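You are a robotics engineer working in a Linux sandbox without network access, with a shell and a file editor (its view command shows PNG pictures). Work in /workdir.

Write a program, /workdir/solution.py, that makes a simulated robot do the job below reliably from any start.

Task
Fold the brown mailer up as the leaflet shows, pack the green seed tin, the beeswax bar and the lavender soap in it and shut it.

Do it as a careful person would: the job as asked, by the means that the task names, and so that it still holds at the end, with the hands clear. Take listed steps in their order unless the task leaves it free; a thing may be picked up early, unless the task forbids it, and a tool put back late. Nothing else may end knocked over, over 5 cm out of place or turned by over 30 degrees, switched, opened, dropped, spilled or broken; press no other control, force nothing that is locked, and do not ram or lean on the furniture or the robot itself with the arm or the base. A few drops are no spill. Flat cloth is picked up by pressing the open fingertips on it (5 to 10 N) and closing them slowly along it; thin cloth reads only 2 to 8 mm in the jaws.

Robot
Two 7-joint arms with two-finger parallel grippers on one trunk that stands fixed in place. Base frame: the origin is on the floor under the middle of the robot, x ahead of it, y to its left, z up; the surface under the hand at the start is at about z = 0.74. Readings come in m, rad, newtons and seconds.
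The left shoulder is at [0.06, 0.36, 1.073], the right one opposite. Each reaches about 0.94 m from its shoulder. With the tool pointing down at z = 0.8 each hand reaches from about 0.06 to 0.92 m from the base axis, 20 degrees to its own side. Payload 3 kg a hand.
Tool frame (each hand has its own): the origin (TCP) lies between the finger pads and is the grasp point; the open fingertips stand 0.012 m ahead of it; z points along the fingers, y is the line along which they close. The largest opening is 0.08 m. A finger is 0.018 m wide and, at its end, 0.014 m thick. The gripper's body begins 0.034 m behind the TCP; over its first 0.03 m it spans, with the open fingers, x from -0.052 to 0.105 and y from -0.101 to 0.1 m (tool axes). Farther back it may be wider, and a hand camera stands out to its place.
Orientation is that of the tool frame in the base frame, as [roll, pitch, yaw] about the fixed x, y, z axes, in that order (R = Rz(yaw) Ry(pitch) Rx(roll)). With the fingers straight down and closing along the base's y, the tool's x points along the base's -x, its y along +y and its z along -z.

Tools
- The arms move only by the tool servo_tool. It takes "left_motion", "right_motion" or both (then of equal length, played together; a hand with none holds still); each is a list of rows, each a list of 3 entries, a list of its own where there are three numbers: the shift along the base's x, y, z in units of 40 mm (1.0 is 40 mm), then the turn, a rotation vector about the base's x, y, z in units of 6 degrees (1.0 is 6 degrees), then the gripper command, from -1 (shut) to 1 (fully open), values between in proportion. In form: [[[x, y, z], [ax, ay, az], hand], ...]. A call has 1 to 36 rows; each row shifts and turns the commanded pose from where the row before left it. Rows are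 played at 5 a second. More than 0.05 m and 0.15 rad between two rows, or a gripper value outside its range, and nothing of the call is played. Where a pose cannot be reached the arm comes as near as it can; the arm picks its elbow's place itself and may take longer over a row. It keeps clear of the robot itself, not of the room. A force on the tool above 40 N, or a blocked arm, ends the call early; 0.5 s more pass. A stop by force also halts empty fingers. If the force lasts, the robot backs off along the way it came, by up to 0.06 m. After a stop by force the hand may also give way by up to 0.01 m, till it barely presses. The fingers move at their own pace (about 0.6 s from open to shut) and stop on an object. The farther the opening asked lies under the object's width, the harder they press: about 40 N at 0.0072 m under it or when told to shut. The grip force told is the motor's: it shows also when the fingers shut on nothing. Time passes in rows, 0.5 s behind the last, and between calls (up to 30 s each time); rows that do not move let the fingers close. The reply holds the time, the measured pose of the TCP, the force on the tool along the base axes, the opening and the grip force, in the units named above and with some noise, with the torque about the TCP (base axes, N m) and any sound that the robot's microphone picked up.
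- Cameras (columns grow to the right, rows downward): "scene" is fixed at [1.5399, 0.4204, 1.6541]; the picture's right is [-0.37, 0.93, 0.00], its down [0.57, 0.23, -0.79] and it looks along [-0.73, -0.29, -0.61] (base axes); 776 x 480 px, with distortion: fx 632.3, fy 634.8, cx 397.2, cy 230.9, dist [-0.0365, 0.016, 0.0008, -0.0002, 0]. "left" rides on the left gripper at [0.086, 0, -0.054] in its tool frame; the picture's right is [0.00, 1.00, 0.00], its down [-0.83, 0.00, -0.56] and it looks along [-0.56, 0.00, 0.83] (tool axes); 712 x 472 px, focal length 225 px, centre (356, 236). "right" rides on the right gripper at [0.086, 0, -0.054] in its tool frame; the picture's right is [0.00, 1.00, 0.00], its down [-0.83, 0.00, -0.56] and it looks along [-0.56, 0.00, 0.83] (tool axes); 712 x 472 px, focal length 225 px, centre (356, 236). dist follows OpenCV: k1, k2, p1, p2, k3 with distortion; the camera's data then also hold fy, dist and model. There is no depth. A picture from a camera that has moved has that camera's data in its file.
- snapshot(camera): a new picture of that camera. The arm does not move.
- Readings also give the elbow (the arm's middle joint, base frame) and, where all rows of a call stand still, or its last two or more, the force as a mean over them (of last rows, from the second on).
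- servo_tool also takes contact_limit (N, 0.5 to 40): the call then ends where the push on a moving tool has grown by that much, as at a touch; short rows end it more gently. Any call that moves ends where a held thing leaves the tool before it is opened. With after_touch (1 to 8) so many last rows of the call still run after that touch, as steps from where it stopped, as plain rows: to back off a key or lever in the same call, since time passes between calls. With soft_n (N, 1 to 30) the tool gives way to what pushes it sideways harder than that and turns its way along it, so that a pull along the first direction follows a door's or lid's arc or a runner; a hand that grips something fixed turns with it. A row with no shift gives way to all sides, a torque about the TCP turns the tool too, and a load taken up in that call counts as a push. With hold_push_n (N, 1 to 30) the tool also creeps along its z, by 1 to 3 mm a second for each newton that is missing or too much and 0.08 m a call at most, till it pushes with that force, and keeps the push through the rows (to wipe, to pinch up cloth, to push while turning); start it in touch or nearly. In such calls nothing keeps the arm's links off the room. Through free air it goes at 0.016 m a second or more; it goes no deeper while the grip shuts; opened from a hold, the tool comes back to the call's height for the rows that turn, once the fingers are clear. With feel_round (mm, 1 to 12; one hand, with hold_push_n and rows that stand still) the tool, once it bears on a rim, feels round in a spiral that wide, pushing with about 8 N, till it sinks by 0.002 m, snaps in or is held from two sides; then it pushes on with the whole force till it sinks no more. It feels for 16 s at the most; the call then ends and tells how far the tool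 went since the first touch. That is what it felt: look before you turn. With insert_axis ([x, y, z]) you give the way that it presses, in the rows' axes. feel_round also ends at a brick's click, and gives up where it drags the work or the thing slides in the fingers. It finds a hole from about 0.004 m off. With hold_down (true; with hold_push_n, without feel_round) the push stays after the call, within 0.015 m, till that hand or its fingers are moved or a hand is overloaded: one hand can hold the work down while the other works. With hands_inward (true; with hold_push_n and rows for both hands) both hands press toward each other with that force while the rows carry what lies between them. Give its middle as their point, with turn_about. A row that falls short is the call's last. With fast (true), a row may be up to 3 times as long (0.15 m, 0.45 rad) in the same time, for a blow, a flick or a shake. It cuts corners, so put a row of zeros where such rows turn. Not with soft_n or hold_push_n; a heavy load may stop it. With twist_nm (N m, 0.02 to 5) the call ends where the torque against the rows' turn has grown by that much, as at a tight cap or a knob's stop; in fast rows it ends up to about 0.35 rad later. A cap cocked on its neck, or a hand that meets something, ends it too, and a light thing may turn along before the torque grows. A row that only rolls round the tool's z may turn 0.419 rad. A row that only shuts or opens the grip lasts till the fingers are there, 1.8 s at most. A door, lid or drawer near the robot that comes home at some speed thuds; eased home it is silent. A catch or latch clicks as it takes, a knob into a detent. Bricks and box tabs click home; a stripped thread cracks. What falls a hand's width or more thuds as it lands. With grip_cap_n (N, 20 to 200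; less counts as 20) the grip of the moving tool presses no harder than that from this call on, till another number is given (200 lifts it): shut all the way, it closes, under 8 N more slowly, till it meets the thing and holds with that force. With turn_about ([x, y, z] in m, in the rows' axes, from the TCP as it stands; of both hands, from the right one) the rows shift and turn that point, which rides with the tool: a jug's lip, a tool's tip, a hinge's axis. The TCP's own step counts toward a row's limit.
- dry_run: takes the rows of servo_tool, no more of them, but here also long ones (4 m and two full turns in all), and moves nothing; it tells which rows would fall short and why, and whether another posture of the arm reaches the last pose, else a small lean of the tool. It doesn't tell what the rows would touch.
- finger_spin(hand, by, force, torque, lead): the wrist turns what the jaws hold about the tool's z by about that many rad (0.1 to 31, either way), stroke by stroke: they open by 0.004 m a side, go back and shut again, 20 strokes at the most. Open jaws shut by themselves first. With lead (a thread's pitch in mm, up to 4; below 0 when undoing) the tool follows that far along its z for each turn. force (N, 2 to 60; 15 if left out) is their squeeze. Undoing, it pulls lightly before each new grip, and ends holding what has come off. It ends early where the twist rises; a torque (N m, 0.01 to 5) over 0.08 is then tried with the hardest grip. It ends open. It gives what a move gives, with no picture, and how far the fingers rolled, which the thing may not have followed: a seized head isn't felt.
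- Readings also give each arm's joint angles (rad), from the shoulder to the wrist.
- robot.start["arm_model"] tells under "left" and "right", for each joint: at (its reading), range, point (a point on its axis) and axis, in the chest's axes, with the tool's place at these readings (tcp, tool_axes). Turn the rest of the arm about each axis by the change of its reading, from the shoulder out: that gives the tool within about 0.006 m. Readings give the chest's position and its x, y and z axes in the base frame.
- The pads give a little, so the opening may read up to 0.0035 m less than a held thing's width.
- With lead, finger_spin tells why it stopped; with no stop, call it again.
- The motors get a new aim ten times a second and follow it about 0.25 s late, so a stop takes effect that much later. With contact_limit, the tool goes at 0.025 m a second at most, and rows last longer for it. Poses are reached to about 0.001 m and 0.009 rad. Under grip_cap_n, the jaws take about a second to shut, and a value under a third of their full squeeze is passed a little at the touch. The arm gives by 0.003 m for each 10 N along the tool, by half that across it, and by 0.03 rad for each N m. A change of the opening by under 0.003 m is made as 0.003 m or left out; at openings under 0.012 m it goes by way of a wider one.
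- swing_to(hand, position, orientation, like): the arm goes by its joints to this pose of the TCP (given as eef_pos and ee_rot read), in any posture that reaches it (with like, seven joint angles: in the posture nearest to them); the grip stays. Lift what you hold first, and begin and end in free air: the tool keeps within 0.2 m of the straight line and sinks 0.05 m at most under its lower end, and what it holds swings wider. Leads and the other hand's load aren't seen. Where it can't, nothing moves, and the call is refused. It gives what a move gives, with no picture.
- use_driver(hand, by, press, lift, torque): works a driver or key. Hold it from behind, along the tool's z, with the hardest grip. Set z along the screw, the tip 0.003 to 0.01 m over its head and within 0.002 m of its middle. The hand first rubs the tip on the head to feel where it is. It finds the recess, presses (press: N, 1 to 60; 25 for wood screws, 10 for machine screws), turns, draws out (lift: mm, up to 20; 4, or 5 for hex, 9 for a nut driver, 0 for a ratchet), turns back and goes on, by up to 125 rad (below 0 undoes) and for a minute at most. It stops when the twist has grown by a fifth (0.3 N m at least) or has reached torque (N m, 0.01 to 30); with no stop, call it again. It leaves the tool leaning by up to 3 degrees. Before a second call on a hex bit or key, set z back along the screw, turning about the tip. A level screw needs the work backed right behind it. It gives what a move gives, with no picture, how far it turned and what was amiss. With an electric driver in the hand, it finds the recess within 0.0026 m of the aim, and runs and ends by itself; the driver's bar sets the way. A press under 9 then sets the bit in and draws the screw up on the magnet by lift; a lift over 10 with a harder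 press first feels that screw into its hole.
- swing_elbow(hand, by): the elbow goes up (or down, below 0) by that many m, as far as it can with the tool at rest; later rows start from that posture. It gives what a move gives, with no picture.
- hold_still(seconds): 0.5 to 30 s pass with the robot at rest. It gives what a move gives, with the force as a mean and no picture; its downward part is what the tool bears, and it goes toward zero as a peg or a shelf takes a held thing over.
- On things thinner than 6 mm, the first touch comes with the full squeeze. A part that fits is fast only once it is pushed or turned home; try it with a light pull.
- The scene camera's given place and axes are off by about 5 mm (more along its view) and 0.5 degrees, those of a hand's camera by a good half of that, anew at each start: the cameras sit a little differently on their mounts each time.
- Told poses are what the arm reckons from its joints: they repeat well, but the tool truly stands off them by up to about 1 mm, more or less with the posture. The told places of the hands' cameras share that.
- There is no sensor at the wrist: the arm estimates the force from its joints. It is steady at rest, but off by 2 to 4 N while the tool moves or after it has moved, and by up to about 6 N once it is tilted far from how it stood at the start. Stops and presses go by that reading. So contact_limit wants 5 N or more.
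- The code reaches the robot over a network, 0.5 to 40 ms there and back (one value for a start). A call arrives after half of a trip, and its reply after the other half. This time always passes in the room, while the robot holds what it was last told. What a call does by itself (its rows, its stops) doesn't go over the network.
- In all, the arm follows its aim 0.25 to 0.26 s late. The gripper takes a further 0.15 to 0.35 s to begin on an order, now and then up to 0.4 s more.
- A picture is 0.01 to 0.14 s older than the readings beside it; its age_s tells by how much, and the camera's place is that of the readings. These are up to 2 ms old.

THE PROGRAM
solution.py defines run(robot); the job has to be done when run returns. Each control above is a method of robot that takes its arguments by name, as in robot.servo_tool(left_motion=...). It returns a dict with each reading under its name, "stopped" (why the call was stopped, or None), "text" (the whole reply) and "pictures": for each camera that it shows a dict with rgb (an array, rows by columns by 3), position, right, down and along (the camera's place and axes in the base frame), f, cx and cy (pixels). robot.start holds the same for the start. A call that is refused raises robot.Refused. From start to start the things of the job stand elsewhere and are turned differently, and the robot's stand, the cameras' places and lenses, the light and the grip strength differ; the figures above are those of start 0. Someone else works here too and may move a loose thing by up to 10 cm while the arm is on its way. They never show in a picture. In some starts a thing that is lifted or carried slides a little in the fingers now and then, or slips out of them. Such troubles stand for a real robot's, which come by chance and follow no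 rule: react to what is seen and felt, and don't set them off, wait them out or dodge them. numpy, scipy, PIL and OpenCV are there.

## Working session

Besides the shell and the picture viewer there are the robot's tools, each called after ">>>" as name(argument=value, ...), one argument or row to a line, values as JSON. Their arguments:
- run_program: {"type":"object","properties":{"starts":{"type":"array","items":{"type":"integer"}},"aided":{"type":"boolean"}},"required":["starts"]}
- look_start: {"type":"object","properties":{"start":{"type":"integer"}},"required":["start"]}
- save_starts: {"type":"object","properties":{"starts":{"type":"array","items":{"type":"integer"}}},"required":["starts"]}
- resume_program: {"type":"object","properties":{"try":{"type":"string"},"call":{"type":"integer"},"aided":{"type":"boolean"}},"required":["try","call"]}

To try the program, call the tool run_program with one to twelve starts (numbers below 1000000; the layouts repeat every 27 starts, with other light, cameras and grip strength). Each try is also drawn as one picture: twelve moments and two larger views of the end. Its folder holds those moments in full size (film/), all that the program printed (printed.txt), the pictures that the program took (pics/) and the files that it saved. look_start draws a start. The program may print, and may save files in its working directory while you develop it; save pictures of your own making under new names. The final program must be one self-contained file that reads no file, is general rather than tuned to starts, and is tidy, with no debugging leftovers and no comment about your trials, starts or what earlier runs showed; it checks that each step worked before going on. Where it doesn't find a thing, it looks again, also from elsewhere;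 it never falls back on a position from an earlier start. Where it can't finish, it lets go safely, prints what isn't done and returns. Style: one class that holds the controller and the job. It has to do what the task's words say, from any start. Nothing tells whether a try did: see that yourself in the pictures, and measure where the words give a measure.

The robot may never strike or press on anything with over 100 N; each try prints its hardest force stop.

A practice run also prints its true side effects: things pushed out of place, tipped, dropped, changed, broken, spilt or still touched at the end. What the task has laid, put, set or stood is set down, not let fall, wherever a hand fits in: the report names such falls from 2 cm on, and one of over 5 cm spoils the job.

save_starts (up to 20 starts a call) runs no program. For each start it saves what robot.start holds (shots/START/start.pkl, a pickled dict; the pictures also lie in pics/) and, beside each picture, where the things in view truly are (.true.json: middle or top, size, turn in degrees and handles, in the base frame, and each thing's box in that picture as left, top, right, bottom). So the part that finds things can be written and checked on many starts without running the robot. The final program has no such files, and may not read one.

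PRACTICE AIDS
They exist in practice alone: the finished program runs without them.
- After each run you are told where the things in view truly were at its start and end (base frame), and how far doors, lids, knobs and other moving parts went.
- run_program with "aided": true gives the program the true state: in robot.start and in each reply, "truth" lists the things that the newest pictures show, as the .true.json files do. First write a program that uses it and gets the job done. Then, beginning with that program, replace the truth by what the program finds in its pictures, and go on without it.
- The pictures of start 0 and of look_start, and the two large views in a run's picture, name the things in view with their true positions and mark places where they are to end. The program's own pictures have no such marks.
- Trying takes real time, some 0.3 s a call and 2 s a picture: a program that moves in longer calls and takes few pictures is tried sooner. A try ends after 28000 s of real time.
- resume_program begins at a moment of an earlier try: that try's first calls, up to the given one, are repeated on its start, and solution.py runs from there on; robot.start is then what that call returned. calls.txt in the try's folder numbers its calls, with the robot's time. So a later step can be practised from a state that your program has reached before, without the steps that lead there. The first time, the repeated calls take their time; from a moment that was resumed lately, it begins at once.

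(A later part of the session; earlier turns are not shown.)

```bash
cd /workdir && cat src/a_head.py src/b_core.py
```

```text
"""Fold a roll-end mailer from its flat blank, pack three goods in it and shut it.

Lengths are in mm and angles in degrees. World points use the base's x and y, with z counted from the
table. Mailer points lie about the middle of its floor: x along the creases of the front and back
walls, y toward the lid. A pose is the place of the fingertips, the tool's axes and, if given, the
opening of the jaws.
"""
import contextlib
import itertools
import re
from functools import partial

import cv2
import numpy as np
from scipy.linalg import block_diag
from scipy.optimize import least_squares
from scipy.spatial.transform import Rotation

HANDS = ("left", "right")
OTHER = {"left": "right", "right": "left"}
SIDE = {"left": 1, "right": -1}
TABLE = 740.0
TIP = 12.6
UP = np.array([0.0, 0.0, 1.0])

# The arms: modified Denavit-Hartenberg rows, the sense of each reading, and where they stand.
LINKS = ((0, 0, 0), (0, 0, -90), (0, 316, 90), (82.5, 0, 90), (-82.5, 384, -90), (0, 0, 90), (88, 0, 90))
SENSE = {"left": np.array([-1, 1, -1, -1, -1, -1, -1]), "right": np.array([1, 1, 1, -1, 1, -1, 1])}
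SHOULDER = {"left": np.array([60, 360, 1073 - TABLE]), "right": np.array([60, -360, 1073 - TABLE])}
WRIST = 207 + TIP
STIFFNESS = 2.6  # newtons for each mm by which a hand is held off its aim
ARM = 17  # of an arm's spheres, so many cover its links and the rest its hand

# The leaflet's width, depth and height, and the height reckoned for anything else in the way.
LEAFLET = (420, 153, 265)
CLUTTER = 130

# The goods' length, width and height; which chroma differs from the table's, by how much, and from what height up.
GOODS = {
    "green seed tin": ((61, 43, 17), 0, -0.24, 10),
    "lavender soap": ((62, 40, 18), 1, -0.27, 0),
    "beeswax bar": ((66, 34, 17), 1, 0.27, 0),
}

# In the order of packing: the side of the mailer, and the x at which each is let go and comes to rest.
PLACES = {"lavender soap": (-1, -30, -47.5), "green seed tin": (1, 30, 46), "beeswax bar": (0, -1.5, -1.5)}

CW, C0, W0, ST, PW, DW, OUT = 6, 0.12, 0.7, 0.8, 2, 0.3, 0.5
IN, TX = 3, 1
BASE, UN, PR, RR, IT, LOST = 0.3, 3, 0.05, 3, 12, 52

# The point about which the flat blank needs least room to turn.
PIVOT = np.array([0.0, 37.0, 3.0])

# Outlines that have to stay clear: of the finished box, with the side flaps out, and with all flaps out.
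BOX = [(x, y, z) for x in (-96, 0, 96) for y, z in ((-55, 0), (55, 0), (125, 200))]
FLAPS = BOX + [(x, y, 0) for x in (-217, -150, 150, 217) for y in (-50, 0, 50)]
BLANK = FLAPS + [(x, y, 0) for x in (-135, -70, 0, 70, 135) for y in (-109, 120, 190, 260)]

# The orthophoto of the table: its cell size and the world place of every cell.
CELL = 4.0
GRID = np.stack(np.meshgrid(np.arange(100, 1150, CELL), np.arange(-650, 850, CELL), indexing="ij"), -1)
PLANE = np.dstack([GRID, np.zeros(GRID.shape[:2])])


def sin(degrees):
    return np.sin(np.radians(degrees))


def cos(degrees):
    return np.cos(np.radians(degrees))


def wrap(degrees):
    return (degrees + 180) % 360 - 180


def bearing(vector):
    return np.degrees(np.arctan2(vector[1], vector[0]))


def turn(x=0.0, y=0.0, z=0.0):
    """The matrix of a rotation vector."""
    return cv2.Rodrigues(np.radians([x, y, z], dtype=float))[0]


def turn_between(start, end):
    """The rotation vector that takes one set of axes to another."""
    return Rotation.from_matrix(end @ start.T).as_rotvec(degrees=True)


def down(camera, lean_y=0.0, lean_x=0.0):
    """Tool axes with the fingers down, the camera toward a bearing and the wrist leaning to +y and +x."""
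    c, s = cos(camera), sin(camera)
    return turn(y=lean_x) @ turn(x=-lean_y) @ np.array([[c, s, 0], [s, -c, 0], [0, 0, -1.0]])


def raised(pose, height):
    return (pose[0] + height * UP, *pose[1:])


def sides_of(outline):
    """The sides of a convex outline: start, way along, way out and length."""
    corners = np.c_[outline, np.zeros(len(outline))]
    for start, end in zip(corners, np.roll(corners, -1, 0)):
        length = np.linalg.norm(end - start)
        out = np.cross(end - start, UP) / length
        yield start, (end - start) / length, out * np.sign(out @ (start - corners.mean(0))), length


def rim_of(outline):
    """Points along both faces of a panel's rim, points a millimetre farther along, and points just beside the rim."""
    rim = []
    for (start, along, out, length), face in itertools.product(sides_of(outline), (0, 3)):
        count = int(length / 18) + 1
        for point in start + np.outer(np.arange(count) + 0.5, along) * length / count:
            rim.append((point + face * UP, point + face * UP + along, point + np.clip(face, 0.1, 2.9) * UP + 0.8 * out))
    return np.swapaxes(rim, 0, 1)


def cut_panels():
    """The blank's panels, parents first: name -> (parent, point on the crease, way out of it, outline)."""
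    def across(half):
        return half + [(-x, y) for x, y in half[::-1]]

    def along(half):
        return half + [(x, -y) for x, y in half[::-1]]

    panels = {
        "floor": (None, None, None, across([(93.3, -51.5), (93.3, 51.5)])),
        "front": ("floor", (0, -51.5), (0, -1), across([(90, -51.5), (90, -108.7)])),
        "back": ("floor", (0, 51.5), (0, 1), across([(90, 51.5), (90, 109.5)])),
        "lid": ("back", (0, 109.5), (0, 1), across([(82, 109.5), (82, 209.1)])),
        "tuck": ("lid", (0, 209.1), (0, 1), across([(81, 209.1), (81, 235), (74, 252), (58, 260.5)])),
    }
    ear = [(90, 54.2), (133, 54.2), (137, 58.2), (137, 90.8), (112, 104.9), (90, 106.5)]
    wing = [(82, 112.5), (90, 114), (98, 117), (106, 123), (114, 131), (123, 143), (130.5, 155), (130.5, 187), (82, 202)]
    for side in (1, -1):
        for name, parent, outline in (
                ("front ear", "front", [(x, -y) for x, y in ear]),
                ("back ear", "back", ear),
                ("outer", "floor", along([(93.3, 52.7), (151.3, 52.7)])),
                ("top", ("outer", side), along([(151.3, 48.5), (158.2, 48.5)])),
                ("inner", ("top", side), along([(158.2, 48.5), (214.6, 45.6)])),
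                ("wing", "lid", wing)):
            outline = [(side * x, y) for x, y in outline]
            panels[name, side] = (parent, (outline[0][0], 0), (side, 0), outline)
    return panels


PANELS = cut_panels()
CREASES = list(PANELS)[1:]
RIMS = {name: rim_of(panel[3]) for name, panel in PANELS.items()}
BOUNDS = {name: np.array([(*out[:2], out @ start) for start, _, out, _ in sides_of(panel[3])]) for name, panel in PANELS.items()}


class MailerJob:
    def __init__(self, robot):
        self.robot = robot
        self.reply = robot.start
        self.limits = np.array(robot.start["arm_model"]["left"]["range"]).T
        self.aim = {hand: self.pose(hand) for hand in HANDS}
        self.gap = {hand: self.opening(hand) for hand in HANDS}
        self.mounts = {camera: np.zeros(6) for camera in ("scene",) + HANDS}
        self.wood = {camera: np.zeros(3) for camera in self.mounts}
        self.state = np.zeros(3 + len(CREASES))
        self.goods = {}
        self.stowed = set()
        self.locked = set()
        self.clicks = 0
        self.held = self.pressing = self.work_place = self.certainty = None
        self.leaflet = self.support = self.bare = self.siding = None
        self.clutter = np.full(GRID.shape[:2], np.inf)

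    # ------------------------------------------------------------------ readings

    def heed(self, reply):
        """Count the clicks that the robot has heard, and keep the readings of a reply that has any."""
        self.clicks += bool(re.search("heard:.*click", reply["text"]))
        if "left_eef_pos" in reply:
            self.reply = reply
        return reply

    def pose(self, hand):
        axes = Rotation.from_euler("xyz", self.reply[hand + "_ee_rot"]).as_matrix()
        return np.array(self.reply[hand + "_eef_pos"]) * 1000 - TABLE * UP + TIP * axes[:, 2], axes

    def joints(self, hand):
        return np.array(self.reply[hand + "_joint angles"])

    def opening(self, hand):
        return self.reply[hand + "_finger_gap"] * 1000

    @property
    def centre(self):
        return np.array([*self.state[:2], 0.0])

    @property
    def yaw(self):
        return self.state[2]

    def angle(self, crease):
        return self.state[3 + CREASES.index(crease)]

    def expect(self, angles):
        for crease, angle in angles.items():
            self.state[3 + CREASES.index(crease)] = angle

    def world(self, pose):
        """A pose given about the mailer, in the world."""
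        spin = turn(z=self.yaw)
        return (self.centre + spin @ pose[0], spin @ pose[1], *pose[2:])

    def local(self, point):
        return (point - self.centre) @ turn(z=self.yaw)

    def footprint(self, *place):
        """The cells that the flat blank covers, as it lies or at another place and turn."""
        return self.stencil([panel[3] for panel in PANELS.values()], *place or (self.centre, self.yaw))

    def folded(self):
        """For each panel, the turn and shift that take it from the flat blank to its place in the world."""
        places = {"floor": (turn(z=self.yaw), self.centre)}
        for crease, angle in zip(CREASES, self.state[3:]):
            parent, point, way, _ = PANELS[crease]
            spin, shift = places[parent]
            fold, point = turn(way[1] * angle, -way[0] * angle), np.array([*point, 1.5])
            places[crease] = spin @ fold, shift + spin @ (point - fold @ point)
        return places

    def rims(self):
        return np.hstack([RIMS[name] @ spin.T + shift for name, (spin, shift) in self.folded().items()])

    def card_points(self):
        """World points along the rims of all panels."""
        return np.vstack([RIMS[name][0, RIMS[name][0, :, 2] > 0] @ spin.T + shift for name, (spin, shift) in self.folded().items()])

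    # ------------------------------------------------------------------ the arms' shape

    @staticmethod
    def chain(hand, joints):
        """The frames of the seven links and of the fingertips."""
        frame = np.eye(4)
        frame[:3, 3] = SHOULDER[hand]
        frames = []
        for (a, d, twist), angle in zip(LINKS, SENSE[hand] * joints + (0, 0, 0, 0, 0, np.pi, 0)):
            c, s, ct, st = np.cos(angle), np.sin(angle), 1 - abs(twist) / 90, twist / 90
            frame = frame @ [[c, -s, 0, a], [s * ct, c * ct, -st, -st * d], [s * st, c * st, ct, ct * d], [0, 0, 0, 1]]
            frames.append(frame)
        return np.array(frames + [frame @ [[-1, 0, 0, 0], [0, -1, 0, 0], [0, 0, 1, WRIST], [0, 0, 0, 1]]])

    @staticmethod
    def hand_spheres(gap=0.0):
        """Spheres (x, y, z, radius) about the fingertips that cover fingers, gripper, camera and wrist."""
        body = [(0, y, z, 22) for y in np.linspace(-80, 80, 7) for z in (-68, -100)]
        fingers = [(0, side * (gap / 2 + radius * 0.85), z, radius)
                   for side in (-1, 1) for z, radius in ((-8, 8), (-21, 10), (-36, 13))]
        camera = [(95, 0, -80, 21), (60, 0, -98, 12), (-42, -8, -62, 11), (-42, 8, -62, 11), (-42, 0, -82, 13)]
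        return np.array(body + fingers + camera + [(0, 0, z, 45) for z in (-150, -190, -230, -265)])

    def hand_at(self, tip, axes, gap=0.0):
        balls = self.hand_spheres(gap)
        return np.c_[tip + balls[:, :3] @ axes.T, balls[:, 3]]

    def spheres(self, hand, joints, gap=0.0):
        """World spheres that cover a whole arm; the left arm is the right one's mirror image."""
        side = 1 if hand == "right" else -1
        frames = self.chain(hand, joints)
        links = {
            2: [(0, 0, z, 62) for z in (-220, -165, -110, -50)],
            3: [(0, 0, z, 62) for z in (-60, 0, 60)],
            4: [(0, 0, z, 60) for z in (-310, -260, -210)] + [(0, side * 78, z, 35) for z in (-200, -150, -100, -50)]
               + [(0, side * 75, 0, 52)],
            5: [(0, 0, 0, 52), (45, 20, 0, 52)],
            7: self.hand_spheres(gap),
        }
        return np.vstack([np.c_[np.array(balls)[:, :3] @ frames[link, :3, :3].T + frames[link, :3, 3], np.array(balls)[:, 3]]
                          for link, balls in links.items()])

    def solve(self, hand, pose, joints, rounds=40):
        """Joints that reach a pose by least steps, as the robot's own controller takes them, and the miss."""
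        for _ in range(rounds):
            frames = self.chain(hand, joints)
            tip = frames[7, :3, 3]
            error = np.r_[pose[0] - tip, 3.5 * turn_between(frames[7, :3, :3], pose[1])]
            miss = np.linalg.norm(error)
            if miss < 0.5:
                break
            axes = frames[:7, :3, 2] * SENSE[hand][:, None]
            rates = np.c_[np.cross(axes, tip - frames[:7, :3, 3]), 200 * axes].T
            step = rates.T @ np.linalg.solve(rates @ rates.T + 100 * np.eye(6), error * min(1, 80 / miss))
            joints = np.clip(joints + step, *self.limits)
        return joints, miss

    @staticmethod
    def spare_reach(hand, tips, axes):
        """How much farther from the shoulder the wrist could be with the fingertips at these places."""
        wrist = tips - WRIST * axes[:, 2] - SHOULDER[hand]
        along = wrist @ axes[:, 2]
        across = np.linalg.norm(wrist - along[..., None] * axes[:, 2], axis=-1)
        return 719 - np.hypot(along, across - 88)

    def room(self, points, but=()):
        """How far world points are from the leaflet, the clutter and the loose goods."""
        room = np.maximum(self.at(self.clutter, points), points[..., 2] - CLUTTER)
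        if self.leaflet:
            width, depth, height = LEAFLET
            x, y, z = np.moveaxis((points - self.leaflet[0]) @ turn(z=self.leaflet[1]), -1, 0)
            face = (z * depth - y * height) / np.hypot(depth, height)
            room = np.minimum(room, np.max([np.abs(x) - width / 2, face, z - height, y - depth - 50], 0))
        for name, (centre, yaw) in self.goods.items():
            if name not in (*but, self.held):
                beyond = np.abs((points - centre) @ turn(z=yaw)) - np.multiply(GOODS[name][0], (0.5, 0.5, 1))
                room = np.minimum(room, np.linalg.norm(beyond.clip(0), axis=-1))
        return room

    def hand_room(self, tips, axes, gap=0.0, but=()):
        """The room round a hand with its fingertips at each of these places."""
        balls = self.hand_spheres(gap)
        return (self.room(np.asarray(tips)[..., None, :] + balls[:, :3] @ axes.T, but) - balls[:, 3]).min(-1)

    @staticmethod
    def apart(these, those):
        """For each of these spheres, its distance from the nearest of those."""
        return (np.linalg.norm(these[:, None, :3] - those[:, :3], axis=2) - those[:, 3]).min(1) - these[:, 3]

    def fixtures(self, hand):
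        """Spheres over both shoulders' columns, the other shoulder and the mailer."""
        columns = [(*SHOULDER[side][:2], z, 70) for side in HANDS for z in (20, 100, 180)] + [(*SHOULDER[OTHER[hand]], 90)]
        card = self.card_points()
        return np.vstack([columns, np.c_[card, np.full(len(card), 4)]])

    def surroundings(self, hand):
        other = OTHER[hand]
        return np.vstack([self.spheres(other, self.joints(other), self.gap[other]), self.fixtures(hand)])

    def clearance(self, balls, around):
        """How far an arm, beyond its shoulder, is from anything else, and its forearm from folding onto it."""
        others = np.minimum(self.apart(balls, around), np.minimum(self.room(balls[:, :3]), balls[:, 2]) - balls[:, 3])
        return min(others[2:].min(), 2 * (self.apart(balls[10:15], balls[:3]).min() - 48))

    @staticmethod
    def narrow(room):
        return max(0, 50 - room) ** 2 / 10

    def follow(self, hand, joints, way, around):
        """What it costs to servo through poses from these joints, and the arm's spheres at each of them."""
        path, misses = [], []
        for pose in way:
            joints, miss = self.solve(hand, pose, joints, 15)
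            path.append(joints)
            misses.append(miss)
        path, shapes = np.array(path), np.array([self.spheres(hand, joints, self.gap[hand]) for joints in path])
        free, inward, stretch = np.abs(path[:, None] - self.limits).min(), max(0, -path[:, 2].min()), max(0, 1.05 - path[:, 3].min())
        room = min(self.clearance(balls[:ARM], around) for balls in shapes)
        return 30 * max(misses) + max(0, 28 - 100 * free) ** 2 / 8 + 80 * inward ** 2 + 500 * stretch ** 2 + self.narrow(room), shapes

    def postures(self, hand, way, around):
        """Postures in which to begin a way, the plainest first: cost, joints and the spheres along the way."""
        heading = np.radians(bearing(way[0][0] - SHOULDER[hand])) * SENSE[hand][0]
        for wrist, swivel in itertools.product((0, 2, -2), (0, 0.7, -0.7, 1.4)):
            seed = np.array([heading - 0.8 * swivel, 0.3 + 0.4 * abs(swivel), swivel, 1.9, wrist, 0.9, 0])
            seed[6] = np.radians(bearing(way[0][1][:, 0] @ self.chain(hand, seed)[7, :3, :3])) * SENSE[hand][6]
            seed[6] = np.clip((seed[6] - self.limits[:, 6].mean() + np.pi) % (2 * np.pi) - np.pi + self.limits[:, 6].mean(), *self.limits[:, 6])
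            joints, _ = self.solve(hand, way[0], seed)
            cost, shapes = self.follow(hand, joints, way, around)
            cost += 8 * abs(swivel) + 3 * abs(wrist) + np.abs(joints - self.joints(hand)).max()
            yield cost, joints, shapes

    def effort(self, hand, way):
        """The cost of a way in its best posture, with the other arm out of the way."""
        return min(option[0] for option in self.postures(hand, way, self.fixtures(hand)))

    def posture(self, hand, way, partner=()):
        """The cost and the joints of the best posture for a way that leaves room for the other hand's coming one."""
        other = OTHER[hand]
        partners = list(self.postures(other, partner, self.fixtures(other))) if partner else []
        options = []
        for cost, joints, mine in self.postures(hand, way, self.fixtures(hand) if partner else self.surroundings(hand)):
            cost += min([more + self.narrow(min(self.apart(np.vstack(these[:, :ARM]), np.vstack(those)).min()
                                                for these, those in ((mine, theirs), (theirs, mine))))
                         for more, _, theirs in partners], default=0)
            options.append((cost, joints))
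            if cost < 8:
                break
        return min(options, key=lambda option: option[0])

    # ------------------------------------------------------------------ moving

    def move(self, left=(), right=(), step=30.0, sweep=7.0, retries=2, **options):
        """Servo through world poses, both hands in time. Returns why the robot stopped early, if it did."""
        ways = {hand: way for hand, way in zip(HANDS, (left, right)) if len(way)}
        rows, heading = {hand: [] for hand in ways}, []
        for index in range(max(map(len, ways.values()))):
            legs = {}
            for hand, way in ways.items():
                (was, were), (tip, axes, *gap) = self.aim[hand], way[min(index, len(way) - 1)]
                legs[hand] = tip - was - TIP * (axes - were)[:, 2], turn_between(were, axes)
                self.aim[hand], self.gap[hand] = (np.array(tip, float), axes), gap[0] if gap else self.gap[hand]
            size = max(max(np.linalg.norm(shift) / step, np.linalg.norm(spin) / sweep) for shift, spin in legs.values())
            count = int(size + 0.999) or 1
            heading += [index] * count
            for hand, (shift, spin) in legs.items():
                rows[hand] += [[(shift / count / 40).tolist(), (spin / count / 6).tolist(), min(self.gap[hand] / 40 - 1, 1)]] * count
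        for first in range(0, len(heading), 36):
            self.heed(self.robot.servo_tool(**{hand + "_motion": rows[hand][first:first + 36] for hand in rows}, **options))
            stop, aims = self.reply["stopped"], dict(self.aim)
            if not stop and "out of reach" in self.reply["text"]:
                self.aim.update({hand: self.pose(hand) for hand in ways})
                if max(np.linalg.norm(self.aim[hand][0] - aims[hand][0]) for hand in ways) > 6:
                    raise ValueError("a pose is out of reach")
                break
            if not stop:
                continue
            touched = "as much as was asked" in stop or "left the tool" in stop
            self.aim.update({hand: self.pose(hand) for hand in (ways if touched else HANDS)})
            if touched:
                return stop
            snagged = re.search(rf"row (\d+) \({self.pressing} hand\)", stop)
            if not snagged or not retries:
                raise RuntimeError(stop)
            if self.pressing not in ways:
                self.go(self.pressing, aims[self.pressing], step=4, retries=0)
            index = heading[min(first + int(snagged[1]), len(heading)) - 1]
            return self.move(left[index:] or left[-1:], right[index:] or right[-1:], step, sweep, retries - 1, **options)
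        for hand in ways:
            if np.linalg.norm(self.pose(hand)[0] - self.aim[hand][0]) > 16:
                raise RuntimeError(f"the {hand} hand is held back")
        return None

    def go(self, hand, *way, **options):
        return self.move(**{hand: way}, **options)

    def work(self, hand, *way, **options):
        """Servo through poses given about the mailer."""
        return self.go(hand, *map(self.world, way), **options)

    def shift(self, hand, by=(0, 0, 0), back=0.0, **options):
        """Move a hand by a world vector and back along its fingers."""
        tip, axes = self.aim[hand]
        return self.go(hand, (tip + by - back * axes[:, 2], axes), **options)

    def rise(self, hand, height):
        """Go straight up, or as far up as the arm can."""
            return self.shift(hand, height * UP, step=18)

    def grip(self, hand, gap, force=200):
        self.go(hand, (*self.aim[hand], gap), grip_cap_n=force)

    def wait(self, seconds):
        if self.heed(self.robot.hold_still(seconds=seconds))["stopped"]:
            raise RuntimeError(self.reply["stopped"])

    def press(self, hand, force, axes=None):
        """Press the fingertips straight down on flat card, by aiming so far under it that the arm gives."""
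        tip, were = self.aim[hand]
        self.pressing = hand
        for _ in range(2):
            level = min(self.pose(hand)[0][2], 5.5)
            self.go(hand, (np.array([*tip[:2], level - force / STIFFNESS]), were if axes is None else axes), step=4, sweep=3)
        if self.pose(hand)[0][2] > 10:
            raise RuntimeError(f"the {hand} hand is not pressing on flat card")

    def lift_off(self, height):
        """Raise the hand that presses on the card."""
        tip, axes = self.aim[self.pressing]
        self.go(self.pressing, (np.array([*tip[:2], 10]), axes), (np.array([*tip[:2], 10 + height]), axes), step=12)
        self.pressing = None

    def let_go(self, hand, gap=30, back=50):
        """Open and draw back; shutting the jaws there tells whether the card has clung to a finger."""
        tip, axes = self.aim[hand]
        for _ in range(4):
            self.grip(hand, gap)
            self.go(hand, *[(tip - distance * axes[:, 2], axes) for distance in (4, 10, 18, 28, back)], step=16)
            self.grip(hand, 0, 20)
            if self.opening(hand) < 1.2:
                return
            self.go(hand, (tip, axes), step=8, contact_limit=8)
        raise RuntimeError(f"the card clings to the {hand} hand")

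    def routes(self, hand, way, partner=()):
        """Free swings to the first of these world poses, in the posture that suits them all: both ends, and the joints."""
        around = self.surroundings(hand)
        goal = self.posture(hand, way, partner)[1]

        def room_at(joints):
            return self.clearance(self.spheres(hand, joints, self.gap[hand]), around)

        def climb(pose, joints, height):
            path, strain, rise = [joints], 0, max(0, height - pose[0][2])
            for _ in range(int(rise / 20)):
                joints, miss = self.solve(hand, raised(pose, 20), joints)
                if miss > 1:
                    break
                strain = max(strain, np.abs(joints - path[-1]).max() - 0.14)
                pose = raised(pose, 20)
                path.append(joints)
            return pose[:2], path[-1], path[:0:-2], strain

        least, others = min(0, room_at(self.joints(hand))), []
        for heights in ((0, 0), (150, 0), (150, 150), (260, 0), (0, 260), (260, 260), (350, 350), (450, 450)):
            ends, (start, end), climbs, strains = zip(*map(climb, (self.aim[hand], way[0]), (self.joints(hand), goal), heights))
            swing = np.linspace(start, end, 14)[1:-1]
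            room = min(map(room_at, itertools.chain(swing, *climbs)))
            tips, line = np.array([self.chain(hand, joints)[7, :3, 3] for joints in swing]), np.linspace(ends[0][0], ends[1][0], 20)
            if tips[:, 2].min() < line[:, 2].min() - 35 or np.linalg.norm(tips[:, None] - line, axis=2).min(1).max() > 180:
                room = min(room, line[:, 2].min() - 50 - LEAFLET[2])  # the robot will find a way of its own
            if room >= 25 and not any(strains):
                yield ends, end
            elif room >= least:
                others.append((100 * sum(strains) - min(room, 25), ends, end))
        yield from (route[1:] for route in sorted(others, key=lambda route: route[0]))

    def travel(self, hand, *way, partner=(), yielding=False):
        """Swing to the first of these world poses. Where no way is free, the arm unfolds, or the other one yields if it is idle."""
        for (start, (tip, axes)), joints in self.routes(hand, way, partner):
            try:
                if np.linalg.norm(start[0] - self.aim[hand][0]) > 1:
                    self.go(hand, start, step=40)
                self.heed(self.robot.swing_to(hand=hand, position=((tip - TIP * axes[:, 2] + TABLE * UP) / 1000).tolist(),
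                                              orientation=Rotation.from_matrix(axes).as_euler("xyz").tolist(), like=joints.tolist()))
            except (ValueError, self.robot.Refused):
                continue
            if self.reply["stopped"]:
                raise RuntimeError(self.reply["stopped"])
            self.aim[hand] = self.pose(hand)
            if np.linalg.norm(tip - way[0][0]) > 1 or way[0][2:] not in ((), (self.gap[hand],)):
                self.go(hand, way[0], step=40)
            return
        other, outward = OTHER[hand], (self.aim[hand][0] - SHOULDER[hand]) * (1, 1, 0)
        if np.linalg.norm(outward) < 320:
            self.shift(hand, outward * (360 / np.linalg.norm(outward) - 1))
        elif yielding or self.aim[other][0][2] < 200:
            raise RuntimeError(f"no free way for the {hand} hand")
        else:
            self.travel(other, (np.array([420, 480 * SIDE[other], 400]), down(110 * SIDE[other])), yielding=True)
            yielding = True
        self.travel(hand, *way, partner=partner, yielding=yielding)

    def come(self, hand, *way, partner=()):
        """Travel to the first of these poses about the mailer."""
        self.travel(hand, *map(self.world, way), partner=[self.world(pose) for pose in partner])

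    def make_way(self, hand, *places):
        """Take the other hand well out of the way of this one's work, which may lead to these places."""
        other = OTHER[hand]
        self.park(other, least=max([350, *(SIDE[other] * place[1] + 230 for place in places)]))

    def park(self, *hands, least=-np.inf):
        """Take hands up and aside, with their cameras on the mailer."""
        for hand in sorted(hands, key=lambda hand: (self.aim[hand][0][2] > 300, -self.aim[hand][0][2])):
            side = SIDE[hand]
            y = side * max(side * self.centre[1] + 200, least)
            tip, axes = np.array([np.clip(self.centre[0] - 60, 440, 520), y, 315]), down(110 * side, 18 * side)
            if np.linalg.norm(tip - self.aim[hand][0]) > 40 or np.linalg.norm(turn_between(self.aim[hand][1], axes)) > 10:
                self.travel(hand, (tip, axes))
```

```bash
cd /workdir && cat src/c_see.py src/d_track.py
```

```text
    # ------------------------------------------------------------------ pictures

    def view(self, camera, picture):
        """A picture as two log chromas and log brightness, with its camera; the arms are blanked out."""
        light = np.log(cv2.GaussianBlur(picture["rgb"].astype(np.float32), (0, 0), 0.6) + 6)
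        red, green, blue = cv2.split(light)
        view = {
            "camera": camera,
            "tone": cv2.merge([red - green, green - blue, green]),
            "place": np.array(picture["position"]) * 1000 - TABLE * UP,
            "axes": np.array([picture["right"], picture["down"], picture["along"]], float),
            "focal": np.array([picture["f"], picture.get("fy", picture["f"])]),
            "centre": np.array([picture["cx"], picture["cy"]]) - 0.5,
            "dist": picture.get("dist", (0, 0, 0, 0, 0)),
        }
        place, axes = self.eye(view)
        arms = np.zeros(green.shape, np.uint8)
        ring = np.c_[cos(np.arange(0, 360, 30)), sin(np.arange(0, 360, 30))]
        for *middle, radius in np.vstack([self.spheres(hand, self.joints(hand), self.opening(hand)) for hand in HANDS]):
            ray, radius = middle - place, radius + 4
            depth = np.linalg.norm(ray)
            if ray @ axes[2] > radius:
                across = np.linalg.svd(ray[None])[2][1:] * radius / np.sqrt(1 - (radius / depth) ** 2)
                cv2.fillConvexPoly(arms, np.int32(self.project(view, middle + ring @ across)), 1)
        view["tone"][arms > 0] = np.nan
        return view

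    def snap(self, *cameras):
        return [self.view(camera, self.heed(self.robot.snapshot(camera=camera))["pictures"][camera]) for camera in cameras]

    def eye(self, view):
        """Where the camera of a view truly stands and how it is turned, by its calibrated mount."""
        mount = self.mounts[view["camera"]]
        return view["place"] + mount[:3] @ view["axes"], turn(*mount[3:]) @ view["axes"]

    def project(self, view, points):
        place, axes = self.eye(view)
        local = (points - place) @ axes.T
        x, y = np.moveaxis(local[..., :2] / np.maximum(local[..., 2:], 1e-3), -1, 0).clip(-3, 3)
        k1, k2, p1, p2, k3 = view["dist"]
        r = x * x + y * y
        radial = 1 + r * (k1 + r * (k2 + r * k3))
        bent = [x * radial + 2 * p1 * x * y + p2 * (r + 2 * x * x), y * radial + 2 * p2 * x * y + p1 * (r + 2 * y * y)]
        return np.stack(bent, -1) * view["focal"] + view["centre"]

    def scale(self, view, points):
        """Pixels per mm at world points."""
        place, axes = self.eye(view)
        return view["focal"][0] / np.maximum((points - place) @ axes[2], 20)[..., None]

    @staticmethod
    def sample(view, pixels):
        """The tones at a two-dimensional array of pixels; NaN outside the picture."""
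        return cv2.remap(view["tone"], pixels.astype(np.float32), None, cv2.INTER_LINEAR, borderValue=(np.nan,) * 3)

    def plan_view(self, view, height=0.0):
        """The view laid flat on the level plane at this height."""
        return self.sample(view, self.project(view, PLANE + height * UP))

    @staticmethod
    def stencil(shapes, centre, yaw, shape=GRID.shape[:2], origin=GRID[0, 0]):
        """The cells that these outlines cover when they lie at centre, turned by yaw."""
        mask = np.zeros(shape, np.uint8)
        for outline in shapes:
            cells = (np.array(outline, float) @ turn(z=yaw)[:2, :2].T + centre[:2] - origin) / CELL
            cv2.fillPoly(mask, [np.round(cells[:, ::-1] * 16).astype(np.int32)], 1, shift=4)
        return mask > 0

    @staticmethod
    def distance_to(mask):
        return cv2.distanceTransform((~mask).astype(np.uint8), cv2.DIST_L2, 5) * CELL

    @staticmethod
    def at(field, points):
        """The values of an orthophoto map at world points."""
        cells = np.round((points[..., :2] - GRID[0, 0]) / CELL).astype(int).clip(0, np.array(field.shape[:2]) - 1)
        return field[cells[..., 0], cells[..., 1]]

    @staticmethod
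    def oblong(length, width, y=0.0):
        return [(sx * length / 2, y + sy * width / 2) for sx, sy in ((1, 1), (-1, 1), (-1, -1), (1, -1))]

    def match(self, layers, yaws, allowed):
        """The best place and turn of a pattern. Each layer is a map with the outlines it should fill and avoid."""
        reach = max(np.abs(outline).max() for _, inside, _ in layers for outline in inside) * 1.42
        half = int(reach / CELL)
        frame = dict(shape=(2 * half + 1,) * 2, origin=-half * CELL)
        best = (-np.inf, None, None)
        for yaw in yaws:
            score = 0
            for field, inside, without in layers:
                kernel = self.stencil(inside, np.zeros(2), yaw, **frame) & ~self.stencil(without, np.zeros(2), yaw, **frame)
                score += cv2.filter2D(np.float32(field), -1, np.float32(kernel / kernel.sum()), borderType=cv2.BORDER_CONSTANT)
            cell = np.unravel_index(np.where(allowed, score, -9).argmax(), score.shape)
            if score[cell] / len(layers) > best[0]:
                best = (score[cell] / len(layers), np.append(GRID[cell], 0.0), yaw)
        return best

    # ------------------------------------------------------------------ the table and what stands on it

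    def find_blank(self, views):
        """Search the whole table for the flat blank, which is lighter and yellower than the wood."""
        middle = np.linalg.norm(GRID - (600, 80), axis=2) < 350
        card, told = np.zeros((2, *GRID.shape[:2]))
        for view in views:
            tone = self.plan_view(view)
            brown = np.linalg.norm(tone[..., :2] - (0.2, 0.27), axis=2) < 0.17
            if (brown & middle).sum() > 1000:
                tan = (tone[..., 1] - tone[..., 0]) / 0.2 + tone[..., 2] / 0.8
                card += np.where(brown, (2 * (tan - np.percentile(tan[brown & middle], 30)) - 0.5).clip(0, 1), 0)
                told += np.where(brown, 1, 0.2 * np.isfinite(tan))
        card /= np.maximum(told, 0.2)
        outlines = [panel[3] for panel in PANELS.values()]
        grown = [np.add(outline, shift) for outline in outlines for shift in self.oblong(36, 36)]
        score, centre, yaw = self.match([(card, outlines, []), (1 - card, grown, outlines)], range(-180, 180, 3),
                                        np.linalg.norm(GRID, axis=2) < 1000)
        if score < 0.62:
            return False
        self.state[:3] = *centre[:2], yaw
        return True

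    def map_table(self, views):
        """Find the table top, the leaflet and whatever else stands on it."""
        blank = self.distance_to(self.footprint())
        around = (blank > 10) & (blank < 70)
        tones = [self.plan_view(view) for view in views]
        for camera in self.wood:
            seen = np.vstack([tone[around] for view, tone in zip(views, tones) if view["camera"] == camera])
            self.wood[camera] = np.nanmedian(seen, 0) if np.isfinite(seen).any() else self.wood[camera]
        tones = np.array([cv2.GaussianBlur(tone, (3, 3), 0) - self.wood[view["camera"]] for view, tone in zip(views, tones)])
        wood = (np.abs(tones[..., :2]).max(-1) < 0.09) & (np.abs(tones[..., 2] + 0.15) < 0.65)
        self.bare = self.share(wood, tones)
        clear, top = (cv2.morphologyEx(np.uint8((wood.sum(0) >= 2) & (self.bare > least) | (blank < 8)), cv2.MORPH_OPEN, np.ones((7, 7), np.uint8))
                      for least in (0.4, 0.7))
        parts = cv2.connectedComponents(top)[1]
        top = (parts == self.at(parts, self.centre)) & (blank > 10)
        broad = np.outer(*[counts > 0.2 * counts.max() for counts in (top.sum(1), top.sum(0))])
        cells = np.argwhere(top & broad)[:, ::-1].astype(np.int32)
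        table = cv2.fillConvexPoly(np.zeros(top.shape, np.uint8), cv2.convexHull(cells), 1) > 0
        self.support = self.distance_to(~table)
        self.find_leaflet(views, (blank < 350) & table)
        return table & (clear == 0)

    def map_clutter(self, covered):
        """Whatever covers the table is clutter, unless it is one of the goods or the leaflet hides it."""
        width = LEAFLET[0] / 2
        for name, (centre, yaw) in self.goods.items():
            covered &= ~self.stencil([self.oblong(*np.add(GOODS[name][0][:2], 44))], centre, yaw)
        if self.leaflet:
            covered &= ~self.stencil([[(-width - 20, -25), (width + 20, -25), (width + 500, 400), (-width - 500, 400)]], *self.leaflet)
        covered = cv2.morphologyEx(np.uint8(covered & (self.support > 12)), cv2.MORPH_OPEN, np.ones((7, 7), np.uint8))
        self.clutter = self.distance_to(covered > 0)

    def find_leaflet(self, views, allowed):
        """Match the leaflet's white border along its foot, sides and top; it leans away from its foot."""
        def white(height):
            tones = np.array([self.plan_view(view, height) - self.wood[view["camera"]] for view in views])
            return self.share(self.pale(tones), tones)

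        width, depth, height = LEAFLET
        foot, waist, head = white(6), white(height / 3), white(height - 10)
        inner, outer = ([self.oblong(width + more, 10, depth / 3)] for more in (-20, 40))
        sheet = [self.oblong(width, 10, depth / 3)]
        layers = [(foot, [self.oblong(width, 8, 5)], []), (1 - foot, [self.oblong(width, 12, -10)], []),
                  (self.bare, [self.oblong(width, 12, -12)], []), (head, [self.oblong(width, 8, depth - 8)], []),
                  (waist, sheet, inner), (1 - waist, outer, [self.oblong(width + 8, 14, depth / 3)])]
        score, centre, yaw = self.match(layers, range(-180, 180, 2), allowed)
        self.leaflet = (centre, yaw) if score > 0.55 else None

    @staticmethod
    def share(test, tones):
        """Of the views that show each cell, the share in which it passes a test."""
        return test.sum(0) / np.maximum(np.isfinite(tones[..., 0]).sum(0), 1)

    @staticmethod
    def pale(tones):
        return (tones[..., 0] + tones[..., 1] < -0.22) & (tones[..., 2] > 0.15)

    @staticmethod
    def coloured(tones, name):
        """Where tones, taken against the table's, have the colour of one of the goods."""
        _, chroma, least, _ = GOODS[name]
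        strength = tones[..., chroma] / least
        return (strength > 1) & (np.abs(tones[..., 1 - chroma]) < 0.15 + 0.12 * strength) & (tones[..., 2] > -1.2)

    def find_good(self, name, views, allowed):
        """Search these views for one of the goods: its colour, in its shape, amid table or card."""
        length, width, height = GOODS[name][0]
        tones = np.array([self.plan_view(view, height) - self.wood[view["camera"]] for view in views])
        whole = self.oblong(length, width)
        band = [self.oblong(26, width + 4)] if name == "beeswax bar" else []
        layers = [(self.share(self.coloured(tones, name), tones), [whole], band)] * 2
        layers += [(self.share(np.abs(tones[..., :2]).max(-1) < 0.13, tones),
                    [self.oblong(length + 44, width + 44)], [self.oblong(length + 20, width + 20)])]
        if band:
            layers += [(self.share(self.pale(tones), tones), [self.oblong(18, width - 8)], [])]
        score, centre, yaw = self.match(layers, range(0, 180, 6), allowed)
        return (centre, yaw) if score > 0.55 else None

    def fit_good(self, name, views, centre, yaw):
        """Fit the outline of one of the goods, a block with rounded edges, to its colour; None where it is not there."""
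        (length, width, height), *_, foot = GOODS[name]
        corners = np.array([(*corner, z) for corner in self.oblong(length - 2 * RR, width - 2 * RR) for z in (foot + RR, height - RR)])
        ways = np.array([cos(np.arange(0, 360, 15)), sin(np.arange(0, 360, 15))])
        seen = []
        for view in views:
            body, near = (self.project(view, (corners * grown) @ turn(z=yaw).T + centre) for grown in (1, (1.6, 1.9, 1)))
            shape = view["tone"].shape[:2]
            if near.min() < -20 or (near.max(0) > np.add(shape[::-1], 20)).any():
                continue
            body, near = (cv2.fillConvexPoly(np.zeros(shape, np.uint8), cv2.convexHull(np.int32(hull)), 1) for hull in (body, near))
            blobs = cv2.connectedComponents(cv2.medianBlur(near & self.coloured(view["tone"] - self.wood[view["camera"]], name), 3))[1]
            mask = (blobs > 0) & (np.bincount(blobs.ravel(), body.ravel()) > 0.02 * body.sum())[blobs]
            if mask.sum() > 0.09 * near.sum():
                seen.append((view, (np.argwhere(mask)[:, ::-1] @ ways).max(0)))
        if not seen:
            return None

        def misses(place):
            body = corners @ turn(z=place[2]).T + (*place[:2], centre[2])
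            return np.concatenate([(self.project(view, body) @ ways + RR * self.scale(view, body)).max(0) - extent for view, extent in seen])

        fit = least_squares(misses, (*centre[:2], yaw), loss="soft_l1")
        return np.array([*fit.x[:2], centre[2]]), fit.x[2]

    # ------------------------------------------------------------------ following the mailer

    def in_sight(self, view, points):
        """Which of these world points the card does not hide from a camera."""
        eye = self.eye(view)[0]
        clear = np.ones(len(points), bool)
        for name, (spin, shift) in self.folded().items():
            start, end = (points - shift) @ spin, (eye - shift) @ spin
            share = ((3 * (end[2] > 1.5) - start[:, 2]) / (end[2] - start[:, 2]))[:, None]
            hit = start[:, :2] + share * (end[:2] - start[:, :2])
            clear &= (np.abs(share[:, 0] - 0.5) > 0.5) | (hit @ BOUNDS[name][:, :2].T > BOUNDS[name][:, 2]).any(1)
        return clear

    def outline(self, view, points, ahead):
        """Where edges lie in a view: pixels, pixels per mm along them, their normals and pixels per mm across."""
        pixels = self.project(view, points)
        along = self.project(view, ahead) - pixels
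        normals = along[..., ::-1] * (1, -1) / (np.linalg.norm(along, axis=-1, keepdims=True) + 1e-9)
        return pixels, along, normals, self.scale(view, points)

    def contrast(self, view, pixels, step):
        """How clearly, from 0 to 1, a view shows a change across these pixels; NaN where it shows nothing."""
        change = (self.sample(view, pixels + step) - self.sample(view, pixels - step)) ** 2 @ np.float32([CW, CW, 1])
        return change / (change + C0 ** 2)

    def fit(self, views, unsure, scales, learn=False):
        """Draw the model's edges onto those in the views, given how unsure its place and then its creases are.

        With learn, the cameras' mounts are fitted too, against what all earlier views have told of them.
        """
        unknowns = [(self.state, index) for index in range(len(unsure))]
        unknowns += list(itertools.product(self.mounts.values(), range(6))) * learn
        stiffness = block_diag(np.diag(1 / np.square(unsure)), *[self.certainty] * learn)
        moved = np.zeros(len(unknowns))
        offsets, taps = np.linspace(-3, 3, 25), np.linspace(-6, 6, 5)
        for scale in scales:
            points, ahead, beside = self.rims()
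            seen = [self.in_sight(view, beside) for view in views]
            lines = [self.outline(view, points[mask], ahead[mask]) for view, mask in zip(views, seen)]
            profiles, widths, rates = [], [], []
            for view, (pixels, along, normals, size) in zip(views, lines):
                width = np.hypot(scale * size, W0)
                grid = pixels[:, None, None] + (normals * width)[:, None, None] * offsets[:, None, None] + along[:, None, None] * taps[:, None]
                step = (normals * np.maximum(ST, width / 3))[:, None]
                profiles.append(self.contrast(view, grid.reshape(len(grid), -1, 2), step).reshape(grid.shape[:3]).mean(2))
                widths.append(width[:, 0])
            for array, index in unknowns:
                array[index] += 0.1
                nudged = self.rims()[0]
                rates.append(np.concatenate([((self.project(view, nudged[mask]) - line[0]) * line[2]).sum(1)
                                             for view, mask, line in zip(views, seen, lines)]) / 0.1)
                array[index] -= 0.1
            profiles, rates = np.vstack(profiles), np.array(rates).T / np.concatenate(widths)[:, None]
            shown = np.isfinite(profiles).all(1)
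            profiles, rates, change = profiles[shown] ** PW, rates[shown], np.zeros(len(unknowns))
            for _ in range(IT):
                pull = profiles * np.exp(-(offsets - (rates @ change)[:, None]) ** 2 / 2)
                trust = DW / (pull.sum(1) + OUT)
                spread = np.linalg.inv((rates.T * trust * pull.sum(1)) @ rates + stiffness)
                change = spread @ (rates.T @ (trust * (pull @ offsets)) - stiffness @ moved)
            moved += change
            for (array, index), amount in zip(unknowns, change):
                array[index] += amount
        if learn:
            self.certainty = np.linalg.inv(spread[len(unsure):, len(unsure):])

    def calibrate(self, views):
        """Find how the cameras sit on their mounts, from their views of the flat blank."""
        self.mounts = {camera: np.zeros(6) for camera in self.mounts}
        self.certainty = np.diag(1 / np.repeat([5, 0.5, 3, 0.3, 3, 0.3], 3) ** 2)
        self.fit(views, (20, 20, 20), (8, 5, 3, 2, 1, 0.6, 0.6), learn=True)

    def agreement(self, views, scale, shifts=np.zeros((1, 3)), every=1):
        """How well the model's edges lie on edges of plain surfaces in the views, for each of these shifts of the mailer."""
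        points, ahead, beside = self.rims()[:, ::every]
        score = np.zeros(len(shifts))
        for view in views:
            seen = self.in_sight(view, beside)
            if seen.any():
                pixels, _, normals, size = self.outline(view, points[seen] + shifts[:, None], ahead[seen] + shifts[:, None])
                step = normals * np.hypot(scale * size, 1)
                inward = np.sign(((self.project(view, points[seen]) - self.project(view, beside[seen])) * normals).sum(2, keepdims=True))
                within = self.contrast(view, pixels + inward * (2 * step + IN * size * normals), step)
                score += np.nansum(self.contrast(view, pixels, step) - np.fmax(TX * within, BASE), 1)
        return score * every

    def search(self, views, reach, swing, step):
        """The likeliest places and turns of the mailer, within so many mm and degrees of what is expected."""
        steps = np.arange(-reach, reach + 1, step)
        shifts = np.array([(x, y, 0.0) for x in steps for y in steps if np.hypot(x, y) <= reach + step])
        expected, found = self.state.copy(), []
        for by in np.arange(-swing, swing + 1, step / 2):
            self.state[2] = expected[2] + by
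            scores = self.agreement(views, 0.7 * step, shifts, step - 1)
            found += [(scores[index], np.append(expected[:2] + shifts[index, :2], self.yaw)) for index in np.argsort(-scores)[:3]]
        self.state[:] = expected
        places = []
        for _, place in sorted(found, key=lambda option: -option[0]):
            if all(np.linalg.norm((place - other) * (1, 1, 2)) > 2.5 * step for other in places):
                places.append(place)
        return places[:2]

    def track(self, views, creases):
        """Fit the model to these views from several guesses, and keep the best fit."""
        expected, places, fits = self.state.copy(), [], []
        unsure = [15, 15, 15] + [0.05 if crease in self.locked else 10 if crease in creases else UN for crease in CREASES]
        for place in [expected[:3], *self.search(views, 24, 8, 4), *self.search(views, 128, 40, 8)]:
            self.state[:] = *place, *expected[3:]
            self.fit(views, unsure[:3], (3, 1.5))
            if any(np.abs(self.state[:3] - other).max() < 1 for other in places):
                continue
            places.append(self.state[:3].copy())
            for crease in creases:
                was, scores = self.angle(crease), {}
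                for angle in [was] if crease in self.locked else range(-32, 113, 4):
                    self.expect({crease: angle})
                    scores[angle] = self.agreement(views, 2)[0] - PR * min(abs(angle - was), 40)
                self.expect({crease: max(scores, key=scores.get)})
            self.fit(views, unsure, (2, 1, 0.6))
            fits.append((self.agreement(views, 0.8)[0], self.state.copy()))
        self.fits = fits
        score, self.state[:] = max(fits, key=lambda fit: fit[0])
        if score < LOST:
            self.state[:] = expected
            raise RuntimeError("the mailer is not to be made out")
        self.fit(views, unsure, (0.6, 0.6), learn=True)

    def look(self, *creases):
        """Fit the mailer's place and creases to new pictures; the creases named may be far from what is expected."""
        self.track(self.snap("scene", *HANDS), creases)

    def review(self, *creases):
        """Look from above with both hands clear, and notice any of the goods that has been moved."""
        self.park(*HANDS)
        views = self.snap("scene", *HANDS)
        self.track(views, creases)
        for name, (centre, yaw) in self.goods.items():
            if name != self.held and not self.fit_good(name, views, centre, yaw):
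                found = self.find_good(name, views, np.linalg.norm(PLANE - centre, axis=2) < 130)
                found = found and self.fit_good(name, views, *found)
                if found:
                    self.goods[name] = found
                    self.stowed.discard(name)

    def look_from(self, x, y, apart, camera):
        """New views, with both hands high on either side of a place."""
        self.move(*[[(np.array([x, y + apart * SIDE[hand], 330]), down(camera * SIDE[hand]))] for hand in HANDS], step=40)
        return self.snap("scene", *HANDS)

    def seek_good(self, name, views):
        """Search the table for one of the goods, in these views and then from other places."""
        for lookout in (None, (420, 0, 200, 135), (640, 50, 180, 45), (400, 50, 330, 90), (380, 0, 180, 40)):
            if lookout:
                if min(tip[2] for tip, _ in self.aim.values()) < 320:
                    self.park(*HANDS)
                views = self.look_from(*lookout)
            found = self.find_good(name, views, self.support > 0)
            found = found and self.fit_good(name, views, *found)
            if found:
                return found
        raise RuntimeError(f"the {name} is not to be seen")

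    def look_at_good(self, name, hand):
        """Find one of the goods again. Returns how far its ends have moved, or the hand in search of it."""
        (was, were), tip = self.goods[name], self.aim[hand][0]
        views = self.snap(hand)
        seen = self.fit_good(name, views, was, were)
        if not seen or np.linalg.norm(seen[0] - was) > 8:
            seen = self.seek_good(name, views + self.snap("scene", OTHER[hand]))
        self.goods[name] = seen[0], were + wrap(2 * (seen[1] - were)) / 2
        return np.linalg.norm(seen[0] - was) + 30 * abs(sin(seen[1] - were)) + np.linalg.norm(self.aim[hand][0] - tip)
```

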